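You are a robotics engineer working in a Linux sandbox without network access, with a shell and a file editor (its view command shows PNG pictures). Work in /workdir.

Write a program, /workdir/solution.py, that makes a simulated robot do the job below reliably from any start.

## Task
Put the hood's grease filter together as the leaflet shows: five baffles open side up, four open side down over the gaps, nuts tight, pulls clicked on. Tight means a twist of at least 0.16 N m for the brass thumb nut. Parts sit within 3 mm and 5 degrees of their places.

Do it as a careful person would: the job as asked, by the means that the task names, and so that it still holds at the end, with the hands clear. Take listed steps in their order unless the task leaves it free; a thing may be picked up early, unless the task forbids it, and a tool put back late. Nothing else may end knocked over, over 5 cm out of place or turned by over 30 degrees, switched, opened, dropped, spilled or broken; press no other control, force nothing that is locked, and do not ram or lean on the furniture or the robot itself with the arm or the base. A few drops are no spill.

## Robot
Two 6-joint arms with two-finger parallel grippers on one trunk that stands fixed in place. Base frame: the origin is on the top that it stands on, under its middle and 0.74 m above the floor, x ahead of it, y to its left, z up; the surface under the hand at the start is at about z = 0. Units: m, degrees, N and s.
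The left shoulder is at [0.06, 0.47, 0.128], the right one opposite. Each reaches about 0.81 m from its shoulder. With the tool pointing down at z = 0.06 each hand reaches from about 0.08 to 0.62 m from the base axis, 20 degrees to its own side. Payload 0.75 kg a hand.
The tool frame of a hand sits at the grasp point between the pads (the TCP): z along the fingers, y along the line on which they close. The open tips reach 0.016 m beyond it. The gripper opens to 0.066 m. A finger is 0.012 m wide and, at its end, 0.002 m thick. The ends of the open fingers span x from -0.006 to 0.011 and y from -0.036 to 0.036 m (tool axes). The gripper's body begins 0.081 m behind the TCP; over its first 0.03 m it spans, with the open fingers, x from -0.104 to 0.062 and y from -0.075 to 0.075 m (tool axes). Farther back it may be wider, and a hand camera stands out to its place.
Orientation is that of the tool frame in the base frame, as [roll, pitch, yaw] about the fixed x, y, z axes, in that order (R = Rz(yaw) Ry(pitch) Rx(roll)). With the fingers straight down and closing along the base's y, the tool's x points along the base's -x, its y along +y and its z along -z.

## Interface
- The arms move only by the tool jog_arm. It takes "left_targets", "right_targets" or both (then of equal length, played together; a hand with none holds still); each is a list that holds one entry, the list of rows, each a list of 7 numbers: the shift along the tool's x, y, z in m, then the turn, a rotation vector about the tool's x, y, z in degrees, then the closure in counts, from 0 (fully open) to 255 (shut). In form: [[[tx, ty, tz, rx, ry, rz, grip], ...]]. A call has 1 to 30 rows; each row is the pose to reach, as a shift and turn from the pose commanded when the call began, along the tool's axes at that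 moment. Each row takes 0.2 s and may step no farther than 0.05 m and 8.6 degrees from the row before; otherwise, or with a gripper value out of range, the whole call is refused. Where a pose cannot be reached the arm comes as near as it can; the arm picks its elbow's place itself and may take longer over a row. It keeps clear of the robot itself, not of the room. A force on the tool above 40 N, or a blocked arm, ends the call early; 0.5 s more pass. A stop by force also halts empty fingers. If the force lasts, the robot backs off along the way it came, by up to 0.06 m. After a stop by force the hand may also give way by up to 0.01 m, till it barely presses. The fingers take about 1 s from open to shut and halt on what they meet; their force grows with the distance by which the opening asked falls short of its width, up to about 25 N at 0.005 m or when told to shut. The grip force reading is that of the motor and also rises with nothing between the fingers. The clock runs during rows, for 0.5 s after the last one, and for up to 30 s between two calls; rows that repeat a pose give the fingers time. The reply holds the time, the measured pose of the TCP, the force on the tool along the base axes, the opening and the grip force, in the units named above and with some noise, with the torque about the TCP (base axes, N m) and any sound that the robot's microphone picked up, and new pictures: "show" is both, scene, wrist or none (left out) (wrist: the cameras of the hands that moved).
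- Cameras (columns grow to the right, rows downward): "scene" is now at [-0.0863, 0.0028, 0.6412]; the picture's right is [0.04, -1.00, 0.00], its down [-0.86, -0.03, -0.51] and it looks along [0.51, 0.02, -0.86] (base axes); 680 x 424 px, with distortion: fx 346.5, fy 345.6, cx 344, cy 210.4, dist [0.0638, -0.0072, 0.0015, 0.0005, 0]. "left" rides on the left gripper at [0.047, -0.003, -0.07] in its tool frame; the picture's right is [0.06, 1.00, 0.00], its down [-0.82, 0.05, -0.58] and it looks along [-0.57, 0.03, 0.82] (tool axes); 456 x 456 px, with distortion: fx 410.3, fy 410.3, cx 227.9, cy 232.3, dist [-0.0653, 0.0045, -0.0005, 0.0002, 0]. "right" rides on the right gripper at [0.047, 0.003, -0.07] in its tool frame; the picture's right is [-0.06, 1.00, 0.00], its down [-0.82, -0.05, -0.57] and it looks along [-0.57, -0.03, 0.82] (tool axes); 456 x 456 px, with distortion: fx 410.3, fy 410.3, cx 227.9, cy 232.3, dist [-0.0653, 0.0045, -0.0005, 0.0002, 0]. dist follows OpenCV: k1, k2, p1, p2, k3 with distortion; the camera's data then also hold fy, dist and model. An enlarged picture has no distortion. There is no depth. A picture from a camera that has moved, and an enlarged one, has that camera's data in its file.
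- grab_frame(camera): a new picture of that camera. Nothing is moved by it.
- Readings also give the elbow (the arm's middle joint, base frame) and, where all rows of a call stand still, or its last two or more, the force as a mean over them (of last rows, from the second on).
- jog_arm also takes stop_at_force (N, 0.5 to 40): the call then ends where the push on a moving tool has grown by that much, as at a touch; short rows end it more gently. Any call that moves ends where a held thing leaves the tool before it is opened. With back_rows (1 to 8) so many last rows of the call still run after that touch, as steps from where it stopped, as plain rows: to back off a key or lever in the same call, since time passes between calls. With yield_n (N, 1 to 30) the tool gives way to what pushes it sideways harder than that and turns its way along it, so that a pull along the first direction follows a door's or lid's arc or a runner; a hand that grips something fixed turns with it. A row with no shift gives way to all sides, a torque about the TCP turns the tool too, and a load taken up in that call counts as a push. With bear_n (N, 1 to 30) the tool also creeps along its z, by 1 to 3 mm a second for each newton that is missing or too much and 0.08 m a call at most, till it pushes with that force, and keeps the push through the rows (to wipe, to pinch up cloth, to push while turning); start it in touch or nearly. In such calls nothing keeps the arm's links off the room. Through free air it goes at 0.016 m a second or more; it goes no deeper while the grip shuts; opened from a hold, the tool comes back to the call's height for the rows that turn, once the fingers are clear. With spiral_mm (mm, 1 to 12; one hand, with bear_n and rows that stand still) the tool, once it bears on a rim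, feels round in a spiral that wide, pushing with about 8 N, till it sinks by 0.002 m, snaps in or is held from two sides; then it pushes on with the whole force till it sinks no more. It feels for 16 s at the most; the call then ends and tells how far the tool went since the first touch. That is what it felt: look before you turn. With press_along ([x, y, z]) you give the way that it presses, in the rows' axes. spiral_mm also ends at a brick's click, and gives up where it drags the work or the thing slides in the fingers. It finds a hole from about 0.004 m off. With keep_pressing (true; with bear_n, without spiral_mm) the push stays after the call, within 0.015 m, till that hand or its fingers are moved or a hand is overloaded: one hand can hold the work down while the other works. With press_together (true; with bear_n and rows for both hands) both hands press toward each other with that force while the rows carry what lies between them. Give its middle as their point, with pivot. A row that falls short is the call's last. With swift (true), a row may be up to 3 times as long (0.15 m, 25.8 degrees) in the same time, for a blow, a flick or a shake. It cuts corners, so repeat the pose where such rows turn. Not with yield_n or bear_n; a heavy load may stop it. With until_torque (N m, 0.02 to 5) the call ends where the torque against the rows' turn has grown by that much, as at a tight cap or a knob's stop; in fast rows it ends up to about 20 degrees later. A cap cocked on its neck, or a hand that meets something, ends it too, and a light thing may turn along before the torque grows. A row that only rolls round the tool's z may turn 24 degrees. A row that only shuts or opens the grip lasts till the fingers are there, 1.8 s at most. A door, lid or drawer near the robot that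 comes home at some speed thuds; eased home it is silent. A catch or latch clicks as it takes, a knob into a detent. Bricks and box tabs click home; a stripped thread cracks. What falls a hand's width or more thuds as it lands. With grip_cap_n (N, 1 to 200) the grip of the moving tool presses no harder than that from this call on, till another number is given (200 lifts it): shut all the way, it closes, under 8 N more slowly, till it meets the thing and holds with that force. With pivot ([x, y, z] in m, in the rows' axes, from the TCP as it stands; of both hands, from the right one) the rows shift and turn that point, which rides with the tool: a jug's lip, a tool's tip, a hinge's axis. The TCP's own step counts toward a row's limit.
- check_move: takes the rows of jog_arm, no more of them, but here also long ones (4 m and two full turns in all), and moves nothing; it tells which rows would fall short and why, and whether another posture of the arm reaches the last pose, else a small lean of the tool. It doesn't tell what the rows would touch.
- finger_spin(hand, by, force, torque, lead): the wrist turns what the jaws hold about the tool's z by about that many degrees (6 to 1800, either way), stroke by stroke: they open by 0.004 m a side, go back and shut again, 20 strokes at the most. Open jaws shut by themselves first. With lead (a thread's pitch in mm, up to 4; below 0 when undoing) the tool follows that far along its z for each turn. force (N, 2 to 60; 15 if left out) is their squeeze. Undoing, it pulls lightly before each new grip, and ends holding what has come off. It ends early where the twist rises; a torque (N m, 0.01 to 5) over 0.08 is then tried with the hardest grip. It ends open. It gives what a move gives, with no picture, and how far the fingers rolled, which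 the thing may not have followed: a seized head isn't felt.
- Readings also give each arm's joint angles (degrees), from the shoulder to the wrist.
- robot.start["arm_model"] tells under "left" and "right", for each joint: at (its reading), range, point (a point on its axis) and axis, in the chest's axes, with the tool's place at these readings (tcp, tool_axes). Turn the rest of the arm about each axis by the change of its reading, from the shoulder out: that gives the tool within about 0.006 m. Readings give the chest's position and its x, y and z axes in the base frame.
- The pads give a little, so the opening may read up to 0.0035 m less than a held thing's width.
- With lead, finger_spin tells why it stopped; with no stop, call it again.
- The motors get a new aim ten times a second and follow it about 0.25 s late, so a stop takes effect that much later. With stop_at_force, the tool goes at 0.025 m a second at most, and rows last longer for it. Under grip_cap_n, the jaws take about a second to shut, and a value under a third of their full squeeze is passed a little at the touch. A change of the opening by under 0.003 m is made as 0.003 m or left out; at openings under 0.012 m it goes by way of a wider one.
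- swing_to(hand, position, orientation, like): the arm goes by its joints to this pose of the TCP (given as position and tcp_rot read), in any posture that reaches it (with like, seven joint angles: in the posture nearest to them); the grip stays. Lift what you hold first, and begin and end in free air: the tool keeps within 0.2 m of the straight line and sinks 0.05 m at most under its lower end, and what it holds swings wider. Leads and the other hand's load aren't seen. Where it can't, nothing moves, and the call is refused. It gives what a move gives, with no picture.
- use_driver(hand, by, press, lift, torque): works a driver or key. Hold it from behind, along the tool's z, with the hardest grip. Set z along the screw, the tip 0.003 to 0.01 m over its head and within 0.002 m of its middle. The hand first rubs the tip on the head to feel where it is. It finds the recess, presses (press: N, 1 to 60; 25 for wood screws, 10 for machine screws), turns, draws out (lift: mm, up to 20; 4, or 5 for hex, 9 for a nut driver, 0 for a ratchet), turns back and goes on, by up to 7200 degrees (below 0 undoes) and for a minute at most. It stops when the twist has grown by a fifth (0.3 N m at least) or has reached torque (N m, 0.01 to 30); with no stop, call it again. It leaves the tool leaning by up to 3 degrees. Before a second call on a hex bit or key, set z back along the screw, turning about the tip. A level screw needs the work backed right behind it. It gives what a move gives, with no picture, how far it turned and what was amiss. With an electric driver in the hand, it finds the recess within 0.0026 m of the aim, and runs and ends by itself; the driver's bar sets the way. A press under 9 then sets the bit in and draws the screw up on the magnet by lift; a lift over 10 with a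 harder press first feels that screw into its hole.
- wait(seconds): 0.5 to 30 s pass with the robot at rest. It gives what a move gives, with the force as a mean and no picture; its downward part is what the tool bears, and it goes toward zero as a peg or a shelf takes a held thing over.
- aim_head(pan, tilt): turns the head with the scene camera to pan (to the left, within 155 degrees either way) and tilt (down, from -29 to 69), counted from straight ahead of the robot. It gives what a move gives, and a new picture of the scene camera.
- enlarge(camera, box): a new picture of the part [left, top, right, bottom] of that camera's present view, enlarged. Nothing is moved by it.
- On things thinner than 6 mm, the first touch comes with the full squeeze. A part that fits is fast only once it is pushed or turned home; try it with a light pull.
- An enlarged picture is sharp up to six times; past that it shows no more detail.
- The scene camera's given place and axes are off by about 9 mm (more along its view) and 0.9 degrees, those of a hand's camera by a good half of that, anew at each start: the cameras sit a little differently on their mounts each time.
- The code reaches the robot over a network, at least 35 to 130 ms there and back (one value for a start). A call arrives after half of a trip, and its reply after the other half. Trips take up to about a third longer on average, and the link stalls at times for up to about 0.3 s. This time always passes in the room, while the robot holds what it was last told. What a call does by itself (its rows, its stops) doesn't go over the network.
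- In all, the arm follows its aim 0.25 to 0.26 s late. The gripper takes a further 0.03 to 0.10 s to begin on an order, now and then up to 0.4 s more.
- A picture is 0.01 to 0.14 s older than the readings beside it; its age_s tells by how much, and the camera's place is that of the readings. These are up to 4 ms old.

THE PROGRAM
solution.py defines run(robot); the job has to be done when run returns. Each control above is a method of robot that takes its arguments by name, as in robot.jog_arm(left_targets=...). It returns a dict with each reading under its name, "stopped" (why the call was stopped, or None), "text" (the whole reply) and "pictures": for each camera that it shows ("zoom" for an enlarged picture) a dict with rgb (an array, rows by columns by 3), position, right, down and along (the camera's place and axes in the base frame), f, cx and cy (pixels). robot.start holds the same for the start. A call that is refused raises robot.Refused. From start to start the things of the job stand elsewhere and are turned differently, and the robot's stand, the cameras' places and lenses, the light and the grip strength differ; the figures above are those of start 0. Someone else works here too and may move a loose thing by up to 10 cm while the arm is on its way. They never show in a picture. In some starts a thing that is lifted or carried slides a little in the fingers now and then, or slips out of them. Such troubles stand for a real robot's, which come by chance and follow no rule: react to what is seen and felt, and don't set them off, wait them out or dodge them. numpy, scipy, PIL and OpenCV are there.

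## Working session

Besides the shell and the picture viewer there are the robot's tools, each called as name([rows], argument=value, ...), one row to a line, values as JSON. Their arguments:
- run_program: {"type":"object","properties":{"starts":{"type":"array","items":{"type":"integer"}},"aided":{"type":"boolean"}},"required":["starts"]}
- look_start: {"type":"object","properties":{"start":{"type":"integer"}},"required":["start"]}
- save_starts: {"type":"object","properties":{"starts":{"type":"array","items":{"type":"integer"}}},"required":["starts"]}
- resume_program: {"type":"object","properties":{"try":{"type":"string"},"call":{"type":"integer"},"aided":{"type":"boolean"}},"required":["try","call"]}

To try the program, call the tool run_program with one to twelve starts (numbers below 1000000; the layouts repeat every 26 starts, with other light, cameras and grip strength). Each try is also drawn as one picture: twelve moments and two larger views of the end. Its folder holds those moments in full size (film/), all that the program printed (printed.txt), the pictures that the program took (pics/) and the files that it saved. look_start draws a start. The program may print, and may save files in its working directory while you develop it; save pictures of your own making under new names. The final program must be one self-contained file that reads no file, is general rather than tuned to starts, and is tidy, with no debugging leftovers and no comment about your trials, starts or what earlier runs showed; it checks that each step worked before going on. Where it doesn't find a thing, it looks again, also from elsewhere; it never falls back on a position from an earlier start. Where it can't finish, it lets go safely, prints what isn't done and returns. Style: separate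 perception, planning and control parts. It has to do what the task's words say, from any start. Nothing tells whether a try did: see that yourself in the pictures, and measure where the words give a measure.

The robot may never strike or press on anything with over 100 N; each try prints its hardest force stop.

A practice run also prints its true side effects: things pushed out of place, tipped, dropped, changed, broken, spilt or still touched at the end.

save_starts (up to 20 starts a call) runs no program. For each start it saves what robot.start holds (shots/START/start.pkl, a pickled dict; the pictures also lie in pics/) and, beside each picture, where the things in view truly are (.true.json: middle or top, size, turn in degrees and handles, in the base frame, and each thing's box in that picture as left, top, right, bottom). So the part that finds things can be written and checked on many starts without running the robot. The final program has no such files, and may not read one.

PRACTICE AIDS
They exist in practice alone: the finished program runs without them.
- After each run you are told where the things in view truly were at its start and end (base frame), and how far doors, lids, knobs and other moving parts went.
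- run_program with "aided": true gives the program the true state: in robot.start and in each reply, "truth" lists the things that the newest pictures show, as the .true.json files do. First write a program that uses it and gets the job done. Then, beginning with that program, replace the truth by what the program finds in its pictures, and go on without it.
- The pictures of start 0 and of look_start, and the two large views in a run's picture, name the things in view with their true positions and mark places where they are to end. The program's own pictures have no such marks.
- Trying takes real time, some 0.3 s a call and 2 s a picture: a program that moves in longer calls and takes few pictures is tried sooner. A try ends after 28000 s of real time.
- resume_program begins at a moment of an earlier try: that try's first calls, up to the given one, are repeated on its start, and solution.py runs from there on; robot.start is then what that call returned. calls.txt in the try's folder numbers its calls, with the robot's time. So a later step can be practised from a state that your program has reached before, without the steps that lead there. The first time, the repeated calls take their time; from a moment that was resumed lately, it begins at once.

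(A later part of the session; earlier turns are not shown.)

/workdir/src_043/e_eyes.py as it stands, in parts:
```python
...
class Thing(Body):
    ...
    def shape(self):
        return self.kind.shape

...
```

run_program(starts=[273,274,275,276,277,278,279,280,281,282,283,284])

```text
start 273: the program ran to its end; ended at 1403 s after 914 calls; force stops 0; side effects: none; picture: runs/043_start273/film.png
truly, at the start (base frame, m): filter frame middle [0.373, -0.018, 0.025], turned -91.0 degrees; filter baffle middle [0.33, 0.411, 0.016], turned 90.0 degrees; filter baffle middle [0.33, 0.353, 0.016], turned 90.0 degrees; filter baffle middle [0.33, 0.295, 0.016], turned -90.0 degrees; filter baffle middle [0.33, 0.237, 0.016], turned 90.0 degrees; filter baffle middle [0.33, 0.179, 0.016], turned -90.0 degrees; filter baffle middle [0.33, -0.229, 0.016], turned 90.0 degrees; filter baffle middle [0.33, -0.285, 0.016], turned -90.0 degrees; filter baffle middle [0.33, -0.341, 0.016], turned 90.0 degrees; filter baffle middle [0.33, -0.397, 0.016], turned 90.0 degrees; blue clamp bar middle [0.493, 0.295, 0.021], turned -90.0 degrees; blue clamp bar middle [0.493, -0.355, 0.021], turned -90.0 degrees; black pull middle [0.396, -0.449, 0.023], turned 90.0 degrees; black pull middle [0.393, -0.49, 0.023], turned -87.0 degrees; brass thumb nut middle [0.202, -0.544, 0.007], turned -176.0 degrees; brass thumb nut middle [0.064, -0.292, 0.007], turned -1.0 degrees
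truly, at the end (base frame, m): filter frame middle [0.358, -0.005, 0.025], turned -90.0 degrees; filter baffle middle [0.358, -0.101, 0.011], turned 90.0 degrees; filter baffle middle [0.358, 0.019, 0.017], turned 90.0 degrees; filter baffle middle [0.358, -0.006, 0.011], turned -90.0 degrees; filter baffle middle [0.358, 0.067, 0.017], turned 90.0 degrees; filter baffle middle [0.359, 0.043, 0.011], turned -90.0 degrees; filter baffle middle [0.358, -0.077, 0.017], turned 89.0 degrees; filter baffle middle [0.358, -0.053, 0.011], turned -90.0 degrees; filter baffle middle [0.358, -0.029, 0.017], turned 90.0 degrees; filter baffle middle [0.358, 0.09, 0.011], turned -91.0 degrees; blue clamp bar middle [0.478, -0.005, 0.031], turned -90.0 degrees; blue clamp bar middle [0.238, -0.005, 0.031], turned -90.0 degrees; black pull middle [0.359, 0.13, 0.042], turned 123.0 degrees; black pull middle [0.357, -0.14, 0.042], turned -40.0 degrees; brass thumb nut middle [0.238, 0.096, 0.04], turned 143.0 degrees; brass thumb nut middle [0.478, 0.094, 0.04], turned 145.0 degrees
The grease filter is put together.

start 274: the program ran to its end; ended at 1443 s after 952 calls; force stops 0; side effects: none; picture: runs/043_start274/film.png
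truly, at the start (base frame, m): filter frame middle [0.37, 0.07, 0.025], turned -90.0 degrees; filter baffle middle [0.33, 0.511, 0.016], turned 90.0 degrees; filter baffle middle [0.33, 0.453, 0.016], turned 90.0 degrees; filter baffle middle [0.33, 0.395, 0.016], turned -90.0 degrees; filter baffle middle [0.33, 0.337, 0.016], turned 90.0 degrees; filter baffle middle [0.33, 0.279, 0.016], turned -90.0 degrees; filter baffle middle [0.33, -0.129, 0.016], turned 90.0 degrees; filter baffle middle [0.33, -0.185, 0.016], turned -90.0 degrees; filter baffle middle [0.33, -0.241, 0.016], turned 90.0 degrees; filter baffle middle [0.33, -0.297, 0.016], turned 90.0 degrees; blue clamp bar middle [0.493, 0.395, 0.021], turned -90.0 degrees; blue clamp bar middle [0.493, -0.255, 0.021], turned -90.0 degrees; black pull middle [0.396, -0.349, 0.023], turned 90.0 degrees; black pull middle [0.481, -0.479, 0.014], turned 27.0 degrees; brass thumb nut middle [0.378, -0.478, 0.007], turned -102.0 degrees; brass thumb nut middle [0.209, -0.402, 0.011], turned 149.0 degrees
truly, at the end (base frame, m): filter frame middle [0.335, 0.048, 0.025], turned -90.0 degrees; filter baffle middle [0.335, 0.072, 0.017], turned 90.0 degrees; filter baffle middle [0.335, 0.024, 0.017], turned 90.0 degrees; filter baffle middle [0.335, 0.048, 0.011], turned -90.0 degrees; filter baffle middle [0.335, 0.12, 0.017], turned 90.0 degrees; filter baffle middle [0.335, -0.001, 0.011], turned -90.0 degrees; filter baffle middle [0.336, 0.096, 0.011], turned -90.0 degrees; filter baffle middle [0.334, -0.048, 0.011], turned 90.0 degrees; filter baffle middle [0.335, -0.024, 0.017], turned 90.0 degrees; filter baffle middle [0.336, 0.144, 0.011], turned 90.0 degrees; blue clamp bar middle [0.455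, 0.048, 0.031], turned -90.0 degrees; blue clamp bar middle [0.215, 0.049, 0.031], turned -90.0 degrees; black pull middle [0.335, 0.183, 0.042], turned -96.0 degrees; black pull middle [0.334, -0.087, 0.042], turned 87.0 degrees; brass thumb nut middle [0.214, -0.051, 0.04], turned -59.0 degrees; brass thumb nut middle [0.215, 0.149, 0.04], turned 46.0 degrees
Trying again: the left arm stopped: stopped in row 6 (left hand): the held thing left the tool; the commanded pose is now the measured one.
The grease filter is put together.

start 275: the program ran to its end; ended at 1422 s after 931 calls; force stops 0; side effects: none; picture: runs/043_start275/film.png
truly, at the start (base frame, m): filter frame middle [0.37, 0.07, 0.025], turned -90.0 degrees; filter baffle middle [0.33, 0.511, 0.016], turned 90.0 degrees; filter baffle middle [0.33, 0.453, 0.016], turned 90.0 degrees; filter baffle middle [0.33, 0.395, 0.016], turned -90.0 degrees; filter baffle middle [0.33, 0.337, 0.016], turned 90.0 degrees; filter baffle middle [0.33, 0.279, 0.016], turned -90.0 degrees; filter baffle middle [0.33, -0.129, 0.016], turned 90.0 degrees; filter baffle middle [0.33, -0.185, 0.016], turned -90.0 degrees; filter baffle middle [0.33, -0.241, 0.016], turned 90.0 degrees; filter baffle middle [0.33, -0.297, 0.016], turned 90.0 degrees; blue clamp bar middle [0.493, 0.395, 0.021], turned -90.0 degrees; blue clamp bar middle [0.493, -0.255, 0.021], turned -90.0 degrees; black pull middle [0.396, -0.349, 0.023], turned 90.0 degrees; black pull middle [0.174, -0.419, 0.014], turned -137.0 degrees; brass thumb nut middle [0.324, -0.476, 0.007], turned -154.0 degrees; brass thumb nut middle [0.588, -0.377, 0.007], turned -35.0 degrees
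truly, at the end (base frame, m): filter frame middle [0.328, 0.051, 0.025], turned -89.0 degrees; filter baffle middle [0.329, 0.027, 0.017], turned 91.0 degrees; filter baffle middle [0.328, 0.123, 0.017], turned 91.0 degrees; filter baffle middle [0.329, 0.051, 0.011], turned -89.0 degrees; filter baffle middle [0.328, 0.075, 0.017], turned 91.0 degrees; filter baffle middle [0.327, 0.099, 0.011], turned -89.0 degrees; filter baffle middle [0.328, -0.021, 0.017], turned 91.0 degrees; filter baffle middle [0.329, 0.003, 0.011], turned -89.0 degrees; filter baffle middle [0.33, -0.045, 0.011], turned -89.0 degrees; filter baffle middle [0.327, 0.148, 0.011], turned -89.0 degrees; blue clamp bar middle [0.449, 0.052, 0.031], turned -89.0 degrees; blue clamp bar middle [0.209, 0.05, 0.031], turned -89.0 degrees; black pull middle [0.329, -0.084, 0.042], turned 138.0 degrees; black pull middle [0.326, 0.186, 0.042], turned 130.0 degrees; brass thumb nut middle [0.209, -0.05, 0.04], turned -135.0 degrees; brass thumb nut middle [0.449, -0.047, 0.04], turned -25.0 degrees
Trying again: the right arm stopped: stopped in row 7 (right hand): the held thing left the tool; the commanded pose is now the measured one.
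The grease filter is put together.

start 276: the program ran to its end; ended at 1335 s after 872 calls; force stops 0; side effects: none; picture: runs/043_start276/film.png
truly, at the start (base frame, m): filter frame middle [0.37, 0.07, 0.025], turned -90.0 degrees; filter baffle middle [0.33, 0.511, 0.016], turned 90.0 degrees; filter baffle middle [0.33, 0.453, 0.016], turned 90.0 degrees; filter baffle middle [0.33, 0.395, 0.016], turned -90.0 degrees; filter baffle middle [0.33, 0.337, 0.016], turned 90.0 degrees; filter baffle middle [0.33, 0.279, 0.016], turned -90.0 degrees; filter baffle middle [0.33, -0.129, 0.016], turned 90.0 degrees; filter baffle middle [0.33, -0.185, 0.016], turned -90.0 degrees; filter baffle middle [0.33, -0.241, 0.016], turned 90.0 degrees; filter baffle middle [0.33, -0.297, 0.016], turned 90.0 degrees; blue clamp bar middle [0.493, 0.395, 0.021], turned -90.0 degrees; blue clamp bar middle [0.493, -0.255, 0.021], turned -90.0 degrees; black pull middle [0.396, -0.349, 0.023], turned 90.0 degrees; black pull middle [0.218, -0.435, 0.014], turned -166.0 degrees; brass thumb nut middle [0.429, -0.462, 0.007], turned 131.0 degrees; brass thumb nut middle [0.317, -0.36, 0.016], turned -175.0 degrees
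truly, at the end (base frame, m): 
The grease filter is put together.

start 277: the program ran to its end; ended at 1384 s after 914 calls; force stops 0; side effects: none; picture: runs/043_start277/film.png
truly, at the start (base frame, m): filter frame middle [0.37, 0.07, 0.025], turned -90.0 degrees; filter baffle middle [0.33, 0.511, 0.016], turned 90.0 degrees; filter baffle middle [0.33, 0.453, 0.016], turned 90.0 degrees; filter baffle middle [0.33, 0.395, 0.016], turned -90.0 degrees; filter baffle middle [0.33, 0.337, 0.016], turned 90.0 degrees; filter baffle middle [0.33, 0.279, 0.016], turned -90.0 degrees; filter baffle middle [0.33, -0.129, 0.016], turned 90.0 degrees; filter baffle middle [0.33, -0.185, 0.016], turned -90.0 degrees; filter baffle middle [0.33, -0.241, 0.016], turned 90.0 degrees; filter baffle middle [0.33, -0.297, 0.016], turned 90.0 degrees; blue clamp bar middle [0.493, 0.395, 0.021], turned -90.0 degrees; blue clamp bar middle [0.493, -0.255, 0.021], turned -90.0 degrees; black pull middle [0.396, -0.349, 0.023], turned 90.0 degrees; black pull middle [0.303, -0.373, 0.023], turned -90.0 degrees; brass thumb nut middle [0.101, -0.074, 0.007], turned -67.0 degrees; brass thumb nut middle [0.046, -0.284, 0.007], turned 121.0 degrees
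truly, at the end (base frame, m): filter frame middle [0.325, 0.06, 0.025], turned -89.0 degrees; filter baffle middle [0.323, 0.131, 0.017], turned 91.0 degrees; filter baffle middle [0.326, 0.035, 0.017], turned 91.0 degrees; filter baffle middle [0.324, 0.059, 0.011], turned -89.0 degrees; filter baffle middle [0.324, 0.083, 0.017], turned 91.0 degrees; filter baffle middle [0.326, 0.011, 0.011], turned -89.0 degrees; filter baffle middle [0.323, 0.155, 0.011], turned 91.0 degrees; filter baffle middle [0.326, -0.036, 0.011], turned 91.0 degrees; filter baffle middle [0.327, -0.013, 0.017], turned 91.0 degrees; filter baffle middle [0.325, 0.107, 0.011], turned -89.0 degrees; blue clamp bar middle [0.446, 0.063, 0.031], turned -89.0 degrees; blue clamp bar middle [0.205, 0.058, 0.031], turned -89.0 degrees; black pull middle [0.322, 0.195, 0.042], turned -93.0 degrees; black pull middle [0.328, -0.075, 0.042], turned -43.0 degrees; brass thumb nut middle [0.443, 0.162, 0.04], turned 169.0 degrees; brass thumb nut middle [0.203, 0.157, 0.04], turned 31.0 degrees
The grease filter is put together.

start 278: the program ran to its end; ended at 1338 s after 848 calls; force stops 0; side effects: none; picture: runs/043_start278/film.png
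truly, at the start (base frame, m): filter frame middle [0.377, 0.076, 0.025], turned -87.0 degrees; filter baffle middle [0.33, 0.511, 0.016], turned 90.0 degrees; filter baffle middle [0.33, 0.453, 0.016], turned 90.0 degrees; filter baffle middle [0.33, 0.395, 0.016], turned -90.0 degrees; filter baffle middle [0.33, 0.337, 0.016], turned 90.0 degrees; filter baffle middle [0.33, 0.279, 0.016], turned -90.0 degrees; filter baffle middle [0.33, -0.129, 0.016], turned 90.0 degrees; filter baffle middle [0.33, -0.185, 0.016], turned -90.0 degrees; filter baffle middle [0.33, -0.241, 0.016], turned 90.0 degrees; filter baffle middle [0.33, -0.297, 0.016], turned 90.0 degrees; blue clamp bar middle [0.493, 0.395, 0.021], turned -90.0 degrees; blue clamp bar middle [0.493, -0.255, 0.021], turned -90.0 degrees; black pull middle [0.396, -0.349, 0.023], turned 90.0 degrees; black pull middle [0.318, -0.467, 0.014], turned -104.0 degrees; brass thumb nut middle [0.438, -0.452, 0.007], turned -147.0 degrees; brass thumb nut middle [0.331, -0.343, 0.016], turned -90.0 degrees
truly, at the end (base frame, m): filter frame middle [0.337, 0.06, 0.025], turned -86.0 degrees; filter baffle middle [0.335, 0.083, 0.017], turned 94.0 degrees; filter baffle middle [0.338, 0.036, 0.017], turned 94.0 degrees; filter baffle middle [0.34, 0.011, 0.011], turned -86.0 degrees; filter baffle middle [0.331, 0.131, 0.017], turned 94.0 degrees; filter baffle middle [0.331, 0.155, 0.011], turned 94.0 degrees; filter baffle middle [0.337, 0.059, 0.011], turned -86.0 degrees; filter baffle middle [0.343, -0.036, 0.011], turned 94.0 degrees; filter baffle middle [0.342, -0.012, 0.017], turned 94.0 degrees; filter baffle middle [0.334, 0.107, 0.011], turned -86.0 degrees; blue clamp bar middle [0.457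, 0.066, 0.031], turned -86.0 degrees; blue clamp bar middle [0.216, 0.052, 0.031], turned -86.0 degrees; black pull middle [0.328, 0.194, 0.042], turned -89.0 degrees; black pull middle [0.345, -0.075, 0.042], turned -56.0 degrees; brass thumb nut middle [0.21, 0.152, 0.04], turned -30.0 degrees; brass thumb nut middle [0.45, 0.167, 0.04], turned 153.0 degrees
The grease filter is put together.

start 279: the program ran to its end; ended at 1362 s after 904 calls; force stops 0; side effects: none; picture: runs/043_start279/film.png
truly, at the start (base frame, m): filter frame middle [0.37, 0.07, 0.025], turned -90.0 degrees; filter baffle middle [0.33, 0.511, 0.016], turned 90.0 degrees; filter baffle middle [0.33, 0.453, 0.016], turned 90.0 degrees; filter baffle middle [0.33, 0.395, 0.016], turned -90.0 degrees; filter baffle middle [0.33, 0.337, 0.016], turned 90.0 degrees; filter baffle middle [0.33, 0.279, 0.016], turned -90.0 degrees; filter baffle middle [0.33, -0.129, 0.016], turned 90.0 degrees; filter baffle middle [0.33, -0.185, 0.016], turned -90.0 degrees; filter baffle middle [0.33, -0.241, 0.016], turned 90.0 degrees; filter baffle middle [0.33, -0.297, 0.016], turned 90.0 degrees; blue clamp bar middle [0.493, 0.395, 0.021], turned -90.0 degrees; blue clamp bar middle [0.493, -0.255, 0.021], turned -90.0 degrees; black pull middle [0.396, -0.349, 0.023], turned 90.0 degrees; black pull middle [0.453, -0.48, 0.014], turned 67.0 degrees; brass thumb nut middle [0.066, -0.156, 0.007], turned 77.0 degrees; brass thumb nut middle [0.662, -0.251, 0.007], turned 161.0 degrees
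truly, at the end (base frame, m): filter frame middle [0.337, 0.049, 0.025], turned -90.0 degrees; filter baffle middle [0.338, 0.072, 0.017], turned 90.0 degrees; filter baffle middle [0.337, 0.12, 0.017], turned 90.0 degrees; filter baffle middle [0.337, 0.049, 0.011], turned -90.0 degrees; filter baffle middle [0.338, 0.025, 0.017], turned 90.0 degrees; filter baffle middle [0.338, 0.002, 0.011], turned -90.0 degrees; filter baffle middle [0.337, 0.097, 0.011], turned -90.0 degrees; filter baffle middle [0.338, -0.046, 0.011], turned -90.0 degrees; filter baffle middle [0.337, -0.023, 0.017], turned 90.0 degrees; filter baffle middle [0.338, 0.145, 0.011], turned 90.0 degrees; blue clamp bar middle [0.458, 0.048, 0.031], turned -90.0 degrees; blue clamp bar middle [0.216, 0.049, 0.031], turned -90.0 degrees; black pull middle [0.337, 0.184, 0.042], turned -75.0 degrees; black pull middle [0.337, -0.086, 0.042], turned 130.0 degrees; brass thumb nut middle [0.217, 0.149, 0.04], turned -7.0 degrees; brass thumb nut middle [0.457, -0.051, 0.04], turned 97.0 degrees
The grease filter is put together.

start 280: the program ran to its end; ended at 1444 s after 949 calls; force stops 0; side effects: none; picture: runs/043_start280/film.png
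truly, at the start (base frame, m): filter frame middle [0.379, 0.072, 0.025], turned -93.0 degrees; filter baffle middle [0.33, 0.511, 0.016], turned 90.0 degrees; filter baffle middle [0.33, 0.453, 0.016], turned 90.0 degrees; filter baffle middle [0.33, 0.395, 0.016], turned -90.0 degrees; filter baffle middle [0.33, 0.337, 0.016], turned 90.0 degrees; filter baffle middle [0.33, 0.279, 0.016], turned -90.0 degrees; filter baffle middle [0.33, -0.129, 0.016], turned 90.0 degrees; filter baffle middle [0.095, -0.148, 0.007], turned 174.0 degrees; filter baffle middle [0.33, -0.241, 0.016], turned 90.0 degrees; filter baffle middle [0.33, -0.297, 0.016], turned 90.0 degrees; blue clamp bar middle [0.493, 0.395, 0.021], turned -90.0 degrees; blue clamp bar middle [0.493, -0.255, 0.021], turned -90.0 degrees; black pull middle [0.396, -0.349, 0.023], turned 90.0 degrees; black pull middle [0.063, -0.341, 0.014], turned 148.0 degrees; brass thumb nut middle [0.307, -0.44, 0.007], turned -106.0 degrees; brass thumb nut middle [0.432, -0.51, 0.007], turned -155.0 degrees
truly, at the end (base frame, m): filter frame middle [0.329, 0.055, 0.025], turned -92.0 degrees; filter baffle middle [0.328, 0.031, 0.017], turned 88.0 degrees; filter baffle middle [0.332, 0.127, 0.017], turned 88.0 degrees; filter baffle middle [0.328, 0.007, 0.011], turned -92.0 degrees; filter baffle middle [0.329, 0.079, 0.017], turned 88.0 degrees; filter baffle middle [0.333, 0.151, 0.011], turned -92.0 degrees; filter baffle middle [0.329, 0.055, 0.011], turned -92.0 degrees; filter baffle middle [0.327, -0.04, 0.011], turned -92.0 degrees; filter baffle middle [0.327, -0.016, 0.017], turned 88.0 degrees; filter baffle middle [0.331, 0.103, 0.011], turned -92.0 degrees; blue clamp bar middle [0.45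, 0.05, 0.031], turned -92.0 degrees; blue clamp bar middle [0.209, 0.059, 0.031], turned -92.0 degrees; black pull middle [0.324, -0.08, 0.042], turned 136.0 degrees; black pull middle [0.334, 0.19, 0.042], turned 23.0 degrees; brass thumb nut middle [0.206, -0.04, 0.04], turned -141.0 degrees; brass thumb nut middle [0.445, -0.049, 0.04], turned -135.0 degrees
Trying again: the right fingers have met something above the pull.
Trying again: the right fingers have met something above the pull.
Trying again: the right fingers have met something above the pull.
Trying again: the right fingers have met something above the pull.
The grease filter is put together.

start 281: the program ran to its end; ended at 1544 s after 971 calls; force stops 0; side effects: none; picture: runs/043_start281/film.png
truly, at the start (base frame, m): filter frame middle [0.371, 0.078, 0.025], turned -90.0 degrees; filter baffle middle [0.33, 0.511, 0.016], turned 90.0 degrees; filter baffle middle [0.33, 0.453, 0.016], turned 90.0 degrees; filter baffle middle [0.33, 0.395, 0.016], turned -90.0 degrees; filter baffle middle [0.33, 0.337, 0.016], turned 90.0 degrees; filter baffle middle [0.325, -0.115, 0.016], turned 90.0 degrees; filter baffle middle [0.325, -0.171, 0.016], turned -90.0 degrees; filter baffle middle [0.325, -0.227, 0.016], turned 90.0 degrees; filter baffle middle [0.325, -0.283, 0.016], turned 90.0 degrees; blue clamp bar middle [0.493, 0.395, 0.021], turned -90.0 degrees; blue clamp bar middle [0.488, -0.241, 0.021], turned -90.0 degrees; black pull middle [0.391, -0.335, 0.023], turned 90.0 degrees; black pull middle [0.212, -0.434, 0.014], turned 166.0 degrees; brass thumb nut middle [0.248, -0.449, 0.007], turned -87.0 degrees; brass thumb nut middle [0.261, -0.508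, 0.007], turned 34.0 degrees; brass thumb nut middle [0.372, -0.461, 0.007], turned 82.0 degrees
truly, at the end (base frame, m): filter frame middle [0.329, 0.06, 0.025], turned -91.0 degrees; filter baffle middle [0.328, 0.084, 0.017], turned 89.0 degrees; filter baffle middle [0.33, 0.131, 0.017], turned 89.0 degrees; filter baffle middle [0.329, 0.059, 0.011], turned -91.0 degrees; filter baffle middle [0.329, 0.036, 0.017], turned 89.0 degrees; filter baffle middle [0.329, 0.108, 0.011], turned 90.0 degrees; filter baffle middle [0.33, 0.156, 0.011], turned -90.0 degrees; filter baffle middle [0.328, 0.012, 0.011], turned -91.0 degrees; filter baffle middle [0.328, -0.012, 0.017], turned 89.0 degrees; filter baffle middle [0.327, -0.036, 0.011], turned 90.0 degrees; blue clamp bar middle [0.449, 0.059, 0.031], turned -91.0 degrees; blue clamp bar middle [0.209, 0.06, 0.031], turned -90.0 degrees; black pull middle [0.327, -0.075, 0.042], turned 138.0 degrees; black pull middle [0.33, 0.195, 0.042], turned 104.0 degrees; brass thumb nut middle [0.45, 0.159, 0.04], turned 158.0 degrees; brass thumb nut middle [0.208, -0.039, 0.04], turned 103.0 degrees
Trying again: the baffle isn't where it was.
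The grease filter is put together.

start 282: the program ran to its end; ended at 1369 s after 930 calls; force stops 0; side effects: none; picture: runs/043_start282/film.png
truly, at the start (base frame, m): filter frame middle [0.375, -0.125, 0.025], turned -89.0 degrees; filter baffle middle [0.33, 0.311, 0.016], turned 90.0 degrees; filter baffle middle [0.33, 0.253, 0.016], turned 90.0 degrees; filter baffle middle [0.607, 0.24, 0.007], turned 21.0 degrees; filter baffle middle [0.33, 0.137, 0.016], turned 90.0 degrees; filter baffle middle [0.33, 0.079, 0.016], turned -90.0 degrees; filter baffle middle [0.33, -0.329, 0.016], turned 90.0 degrees; filter baffle middle [0.33, -0.385, 0.016], turned -90.0 degrees; filter baffle middle [0.33, -0.441, 0.016], turned 90.0 degrees; filter baffle middle [0.33, -0.497, 0.016], turned 90.0 degrees; blue clamp bar middle [0.493, 0.195, 0.021], turned -90.0 degrees; blue clamp bar middle [0.493, -0.455, 0.021], turned -90.0 degrees; black pull middle [0.396, -0.549, 0.023], turned 90.0 degrees; black pull middle [0.445, -0.665, 0.014], turned 173.0 degrees; brass thumb nut middle [0.274, -0.583, 0.016], turned -170.0 degrees; brass thumb nut middle [0.15, -0.613, 0.007], turned 31.0 degrees
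truly, at the end (base frame, m): filter frame middle [0.338, -0.146, 0.025], turned -89.0 degrees; filter baffle middle [0.337, -0.073, 0.017], turned 91.0 degrees; filter baffle middle [0.336, -0.097, 0.011], turned -89.0 degrees; filter baffle middle [0.336, -0.05, 0.011], turned 92.0 degrees; filter baffle middle [0.337, -0.146, 0.011], turned -89.0 degrees; filter baffle middle [0.338, -0.194, 0.011], turned 91.0 degrees; filter baffle middle [0.339, -0.217, 0.017], turned 91.0 degrees; filter baffle middle [0.341, -0.241, 0.011], turned 91.0 degrees; filter baffle middle [0.339, -0.169, 0.017], turned 91.0 degrees; filter baffle middle [0.338, -0.122, 0.017], turned 91.0 degrees; blue clamp bar middle [0.218, -0.149, 0.031], turned -89.0 degrees; blue clamp bar middle [0.458, -0.144, 0.031], turned -89.0 degrees; black pull middle [0.341, -0.281, 0.042], turned 136.0 degrees; black pull middle [0.335, -0.011, 0.042], turned -95.0 degrees; brass thumb nut middle [0.215, -0.048, 0.04], turned -83.0 degrees; brass thumb nut middle [0.22, -0.248, 0.04], turned 150.0 degrees
Trying again: the lower baffle doesn't go into its seat.
Trying again: the left arm stopped: stopped in row 6 (left hand): the held thing left the tool; the commanded pose is now the measured one.
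Trying again: the right arm stopped: stopped in row 7 (right hand): the held thing left the tool; the commanded pose is now the measured one.
Trying again: the right arm stopped: stopped in row 6 (right hand): the held thing left the tool; the commanded pose is now the measured one.
Trying again: the pull isn't where it was.
The grease filter is put together.

start 283: the program ran to its end; ended at 1495 s after 1014 calls; force stops 1, the hardest at 50 N; side effects: none; picture: runs/043_start283/film.png
truly, at the start (base frame, m): filter frame middle [0.325, 0.007, 0.025], turned -89.0 degrees; filter baffle middle [0.28, 0.461, 0.016], turned 90.0 degrees; filter baffle middle [0.28, 0.403, 0.016], turned 90.0 degrees; filter baffle middle [0.28, 0.345, 0.016], turned -90.0 degrees; filter baffle middle [0.28, 0.287, 0.016], turned 90.0 degrees; filter baffle middle [0.28, 0.229, 0.016], turned -90.0 degrees; filter baffle middle [0.28, -0.179, 0.016], turned 90.0 degrees; filter baffle middle [0.28, -0.235, 0.016], turned -90.0 degrees; filter baffle middle [0.28, -0.291, 0.016], turned 90.0 degrees; filter baffle middle [0.28, -0.347, 0.016], turned 90.0 degrees; blue clamp bar middle [0.443, 0.345, 0.021], turned -90.0 degrees; blue clamp bar middle [0.443, -0.305, 0.021], turned -90.0 degrees; black pull middle [0.346, -0.399, 0.023], turned 90.0 degrees; black pull middle [0.516, -0.357, 0.014], turned -55.0 degrees; brass thumb nut middle [0.357, -0.551, 0.007], turned -165.0 degrees; brass thumb nut middle [0.468, -0.558, 0.007], turned -97.0 degrees
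truly, at the end (base frame, m): filter frame middle [0.325, 0.008, 0.025], turned -90.0 degrees; filter baffle middle [0.325, 0.031, 0.017], turned 90.0 degrees; filter baffle middle [0.325, 0.08, 0.017], turned 91.0 degrees; filter baffle middle [0.325, 0.055, 0.011], turned -89.0 degrees; filter baffle middle [0.325, -0.089, 0.011], turned -90.0 degrees; filter baffle middle [0.325, 0.008, 0.011], turned -89.0 degrees; filter baffle middle [0.326, -0.064, 0.017], turned 90.0 degrees; filter baffle middle [0.326, -0.04, 0.011], turned -90.0 degrees; filter baffle middle [0.325, -0.016, 0.017], turned 91.0 degrees; filter baffle middle [0.325, 0.103, 0.011], turned 91.0 degrees; blue clamp bar middle [0.446, 0.008, 0.031], turned -90.0 degrees; blue clamp bar middle [0.205, 0.007, 0.031], turned -90.0 degrees; black pull middle [0.326, -0.127, 0.042], turned 124.0 degrees; black pull middle [0.324, 0.143, 0.042], turned 18.0 degrees; brass thumb nut middle [0.446, -0.091, 0.04], turned -133.0 degrees; brass thumb nut middle [0.206, -0.093, 0.04], turned -38.0 degrees
Trying again: the thumb nut isn't where it was.
Trying again: the right arm stopped: stopped in row 5 (right hand): the force on the tool passed its limit at 50 N (the readings are from after the stop); the commanded pose is now the measured one.
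The grease filter is put together.

start 284: the program ran to its end; ended at 1361 s after 931 calls; force stops 0; side effects: none; picture: runs/043_start284/film.png
truly, at the start (base frame, m): filter frame middle [0.37, 0.02, 0.025], turned -90.0 degrees; filter baffle middle [0.33, 0.461, 0.016], turned 90.0 degrees; filter baffle middle [0.33, 0.403, 0.016], turned 90.0 degrees; filter baffle middle [0.33, 0.345, 0.016], turned -90.0 degrees; filter baffle middle [0.33, 0.287, 0.016], turned 90.0 degrees; filter baffle middle [0.33, 0.229, 0.016], turned -90.0 degrees; filter baffle middle [0.33, -0.179, 0.016], turned 90.0 degrees; filter baffle middle [0.33, -0.235, 0.016], turned -90.0 degrees; filter baffle middle [0.33, -0.291, 0.016], turned 90.0 degrees; filter baffle middle [0.33, -0.347, 0.016], turned 90.0 degrees; blue clamp bar middle [0.493, 0.345, 0.021], turned -90.0 degrees; blue clamp bar middle [0.493, -0.305, 0.021], turned -90.0 degrees; black pull middle [0.396, -0.399, 0.023], turned 90.0 degrees; black pull middle [0.58, -0.232, 0.014], turned 164.0 degrees; brass thumb nut middle [0.183, -0.471, 0.007], turned 59.0 degrees; brass thumb nut middle [0.296, -0.448, 0.016], turned 7.0 degrees
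truly, at the end (base frame, m): 
The grease filter is put together.
```

View /workdir/runs/043_start276/film.png

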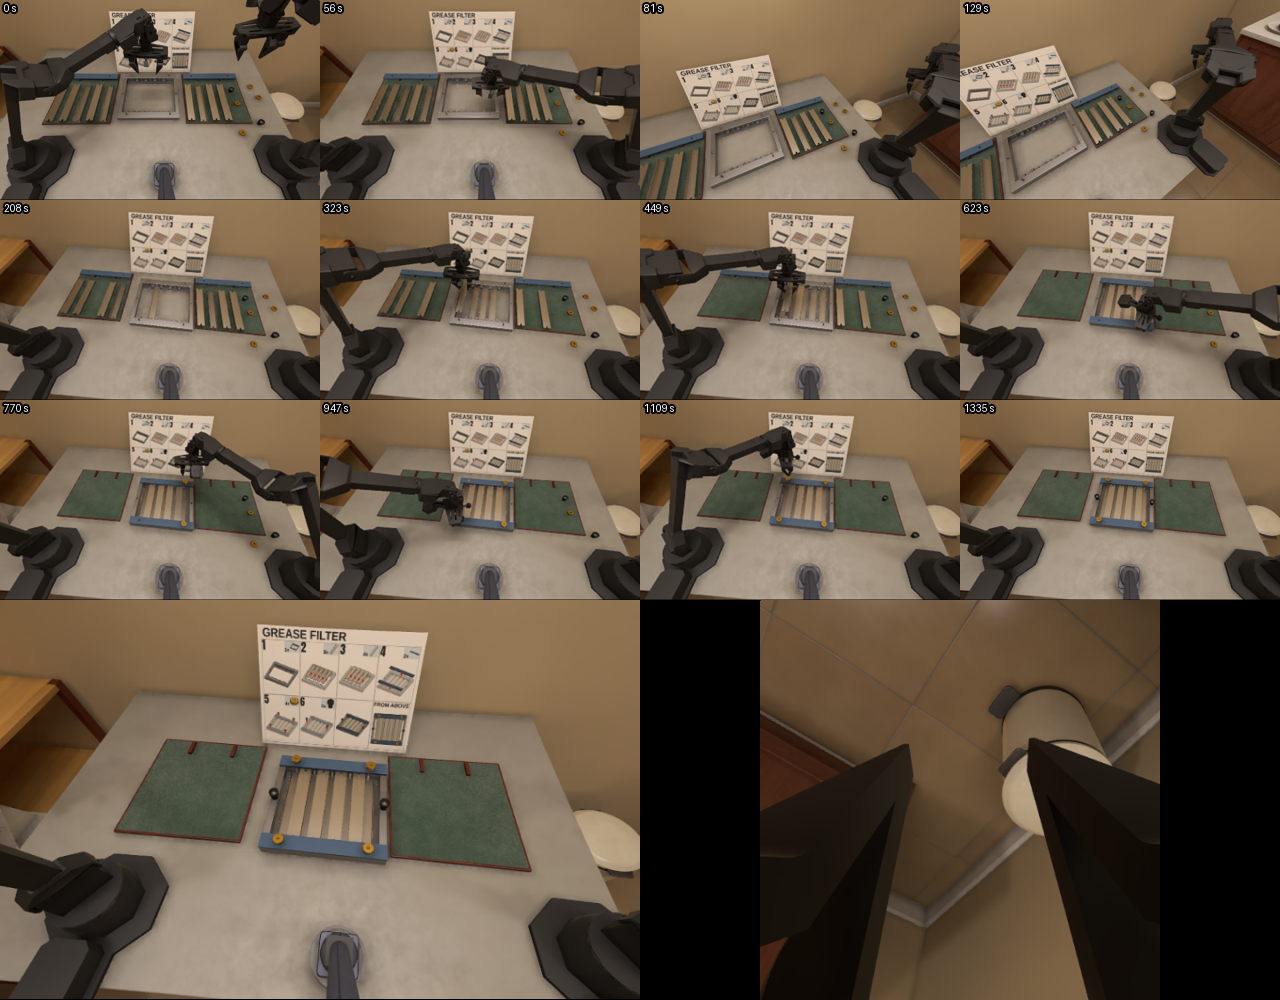

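```bash
cd /workdir; ls runs/043_start276 runs/043_start276/film; tail -5 runs/043_start276/calls.txt | cut -c1-250; tail -5 runs/043_start284/calls.txt | cut -c1-250; tail -5 runs/043_start277/calls.txt | cut -c1-250; ls runs/043_start276/pics | tail -4;  ls runs/043_start277/pics | tail -4; df -h /workdir | tail -1
```

```text
runs/043_start276:
calls.txt
film
film.png
pics
printed.txt
solution.py

runs/043_start276/film:
00_0s.png
01_56s.png
02_81s.png
03_129s.png
04_208s.png
05_323s.png
06_449s.png
07_623s.png
08_770s.png
09_947s.png
10_1109s.png
11_1335s.png
868 1326.7 s jog_arm
869 1327.9 s jog_arm
870 1329.1 s jog_arm
871 1330.3 s jog_arm
872 1334.6 s jog_arm
927 1352.9 s jog_arm
928 1354.2 s jog_arm
929 1355.4 s jog_arm
930 1356.6 s jog_arm
931 1361.1 s jog_arm
910 1376.5 s jog_arm
911 1377.8 s jog_arm
912 1379.0 s jog_arm
913 1380.1 s jog_arm
914 1384.4 s jog_arm
914_left.json
914_left.png
916_left.json
916_left.png
954_left.json
954_left.png
956_left.json
956_left.png
/dev/vda        252G   15G   67G  19% /
```

```bash
cd /workdir; python3 - <<'E'
import cv2,glob,numpy as np
ims=[]
for s in (276,284,277):
    f=sorted(glob.glob(f'runs/043_start{s}/film/*.png'))[-1]
    im=cv2.imread(f); print(f,im.shape)
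    h,w=im.shape[:2]
    c=im[int(h*.33):int(h*.73),int(w*.36):int(w*.66)]
    ims.append(cv2.resize(c,None,fx=600/c.shape[1],fy=600/c.shape[1],interpolation=cv2.INTER_CUBIC))
cv2.imwrite('a.png',np.hstack(ims))
E
ls runs/043_start276/pics | sort -n | tail -6; ls runs/043_start284/pics | sort -n | tail -6
```

```text
runs/043_start276/film/11_1335s.png (400, 640, 3)
runs/043_start284/film/11_1361s.png (400, 640, 3)
runs/043_start277/film/11_1384s.png (400, 640, 3)
912_zoom.json
912_zoom.png
914_left.json
914_left.png
916_left.json
916_left.png
963_zoom.json
963_zoom.png
968_left.json
968_left.png
970_left.json
970_left.png
```

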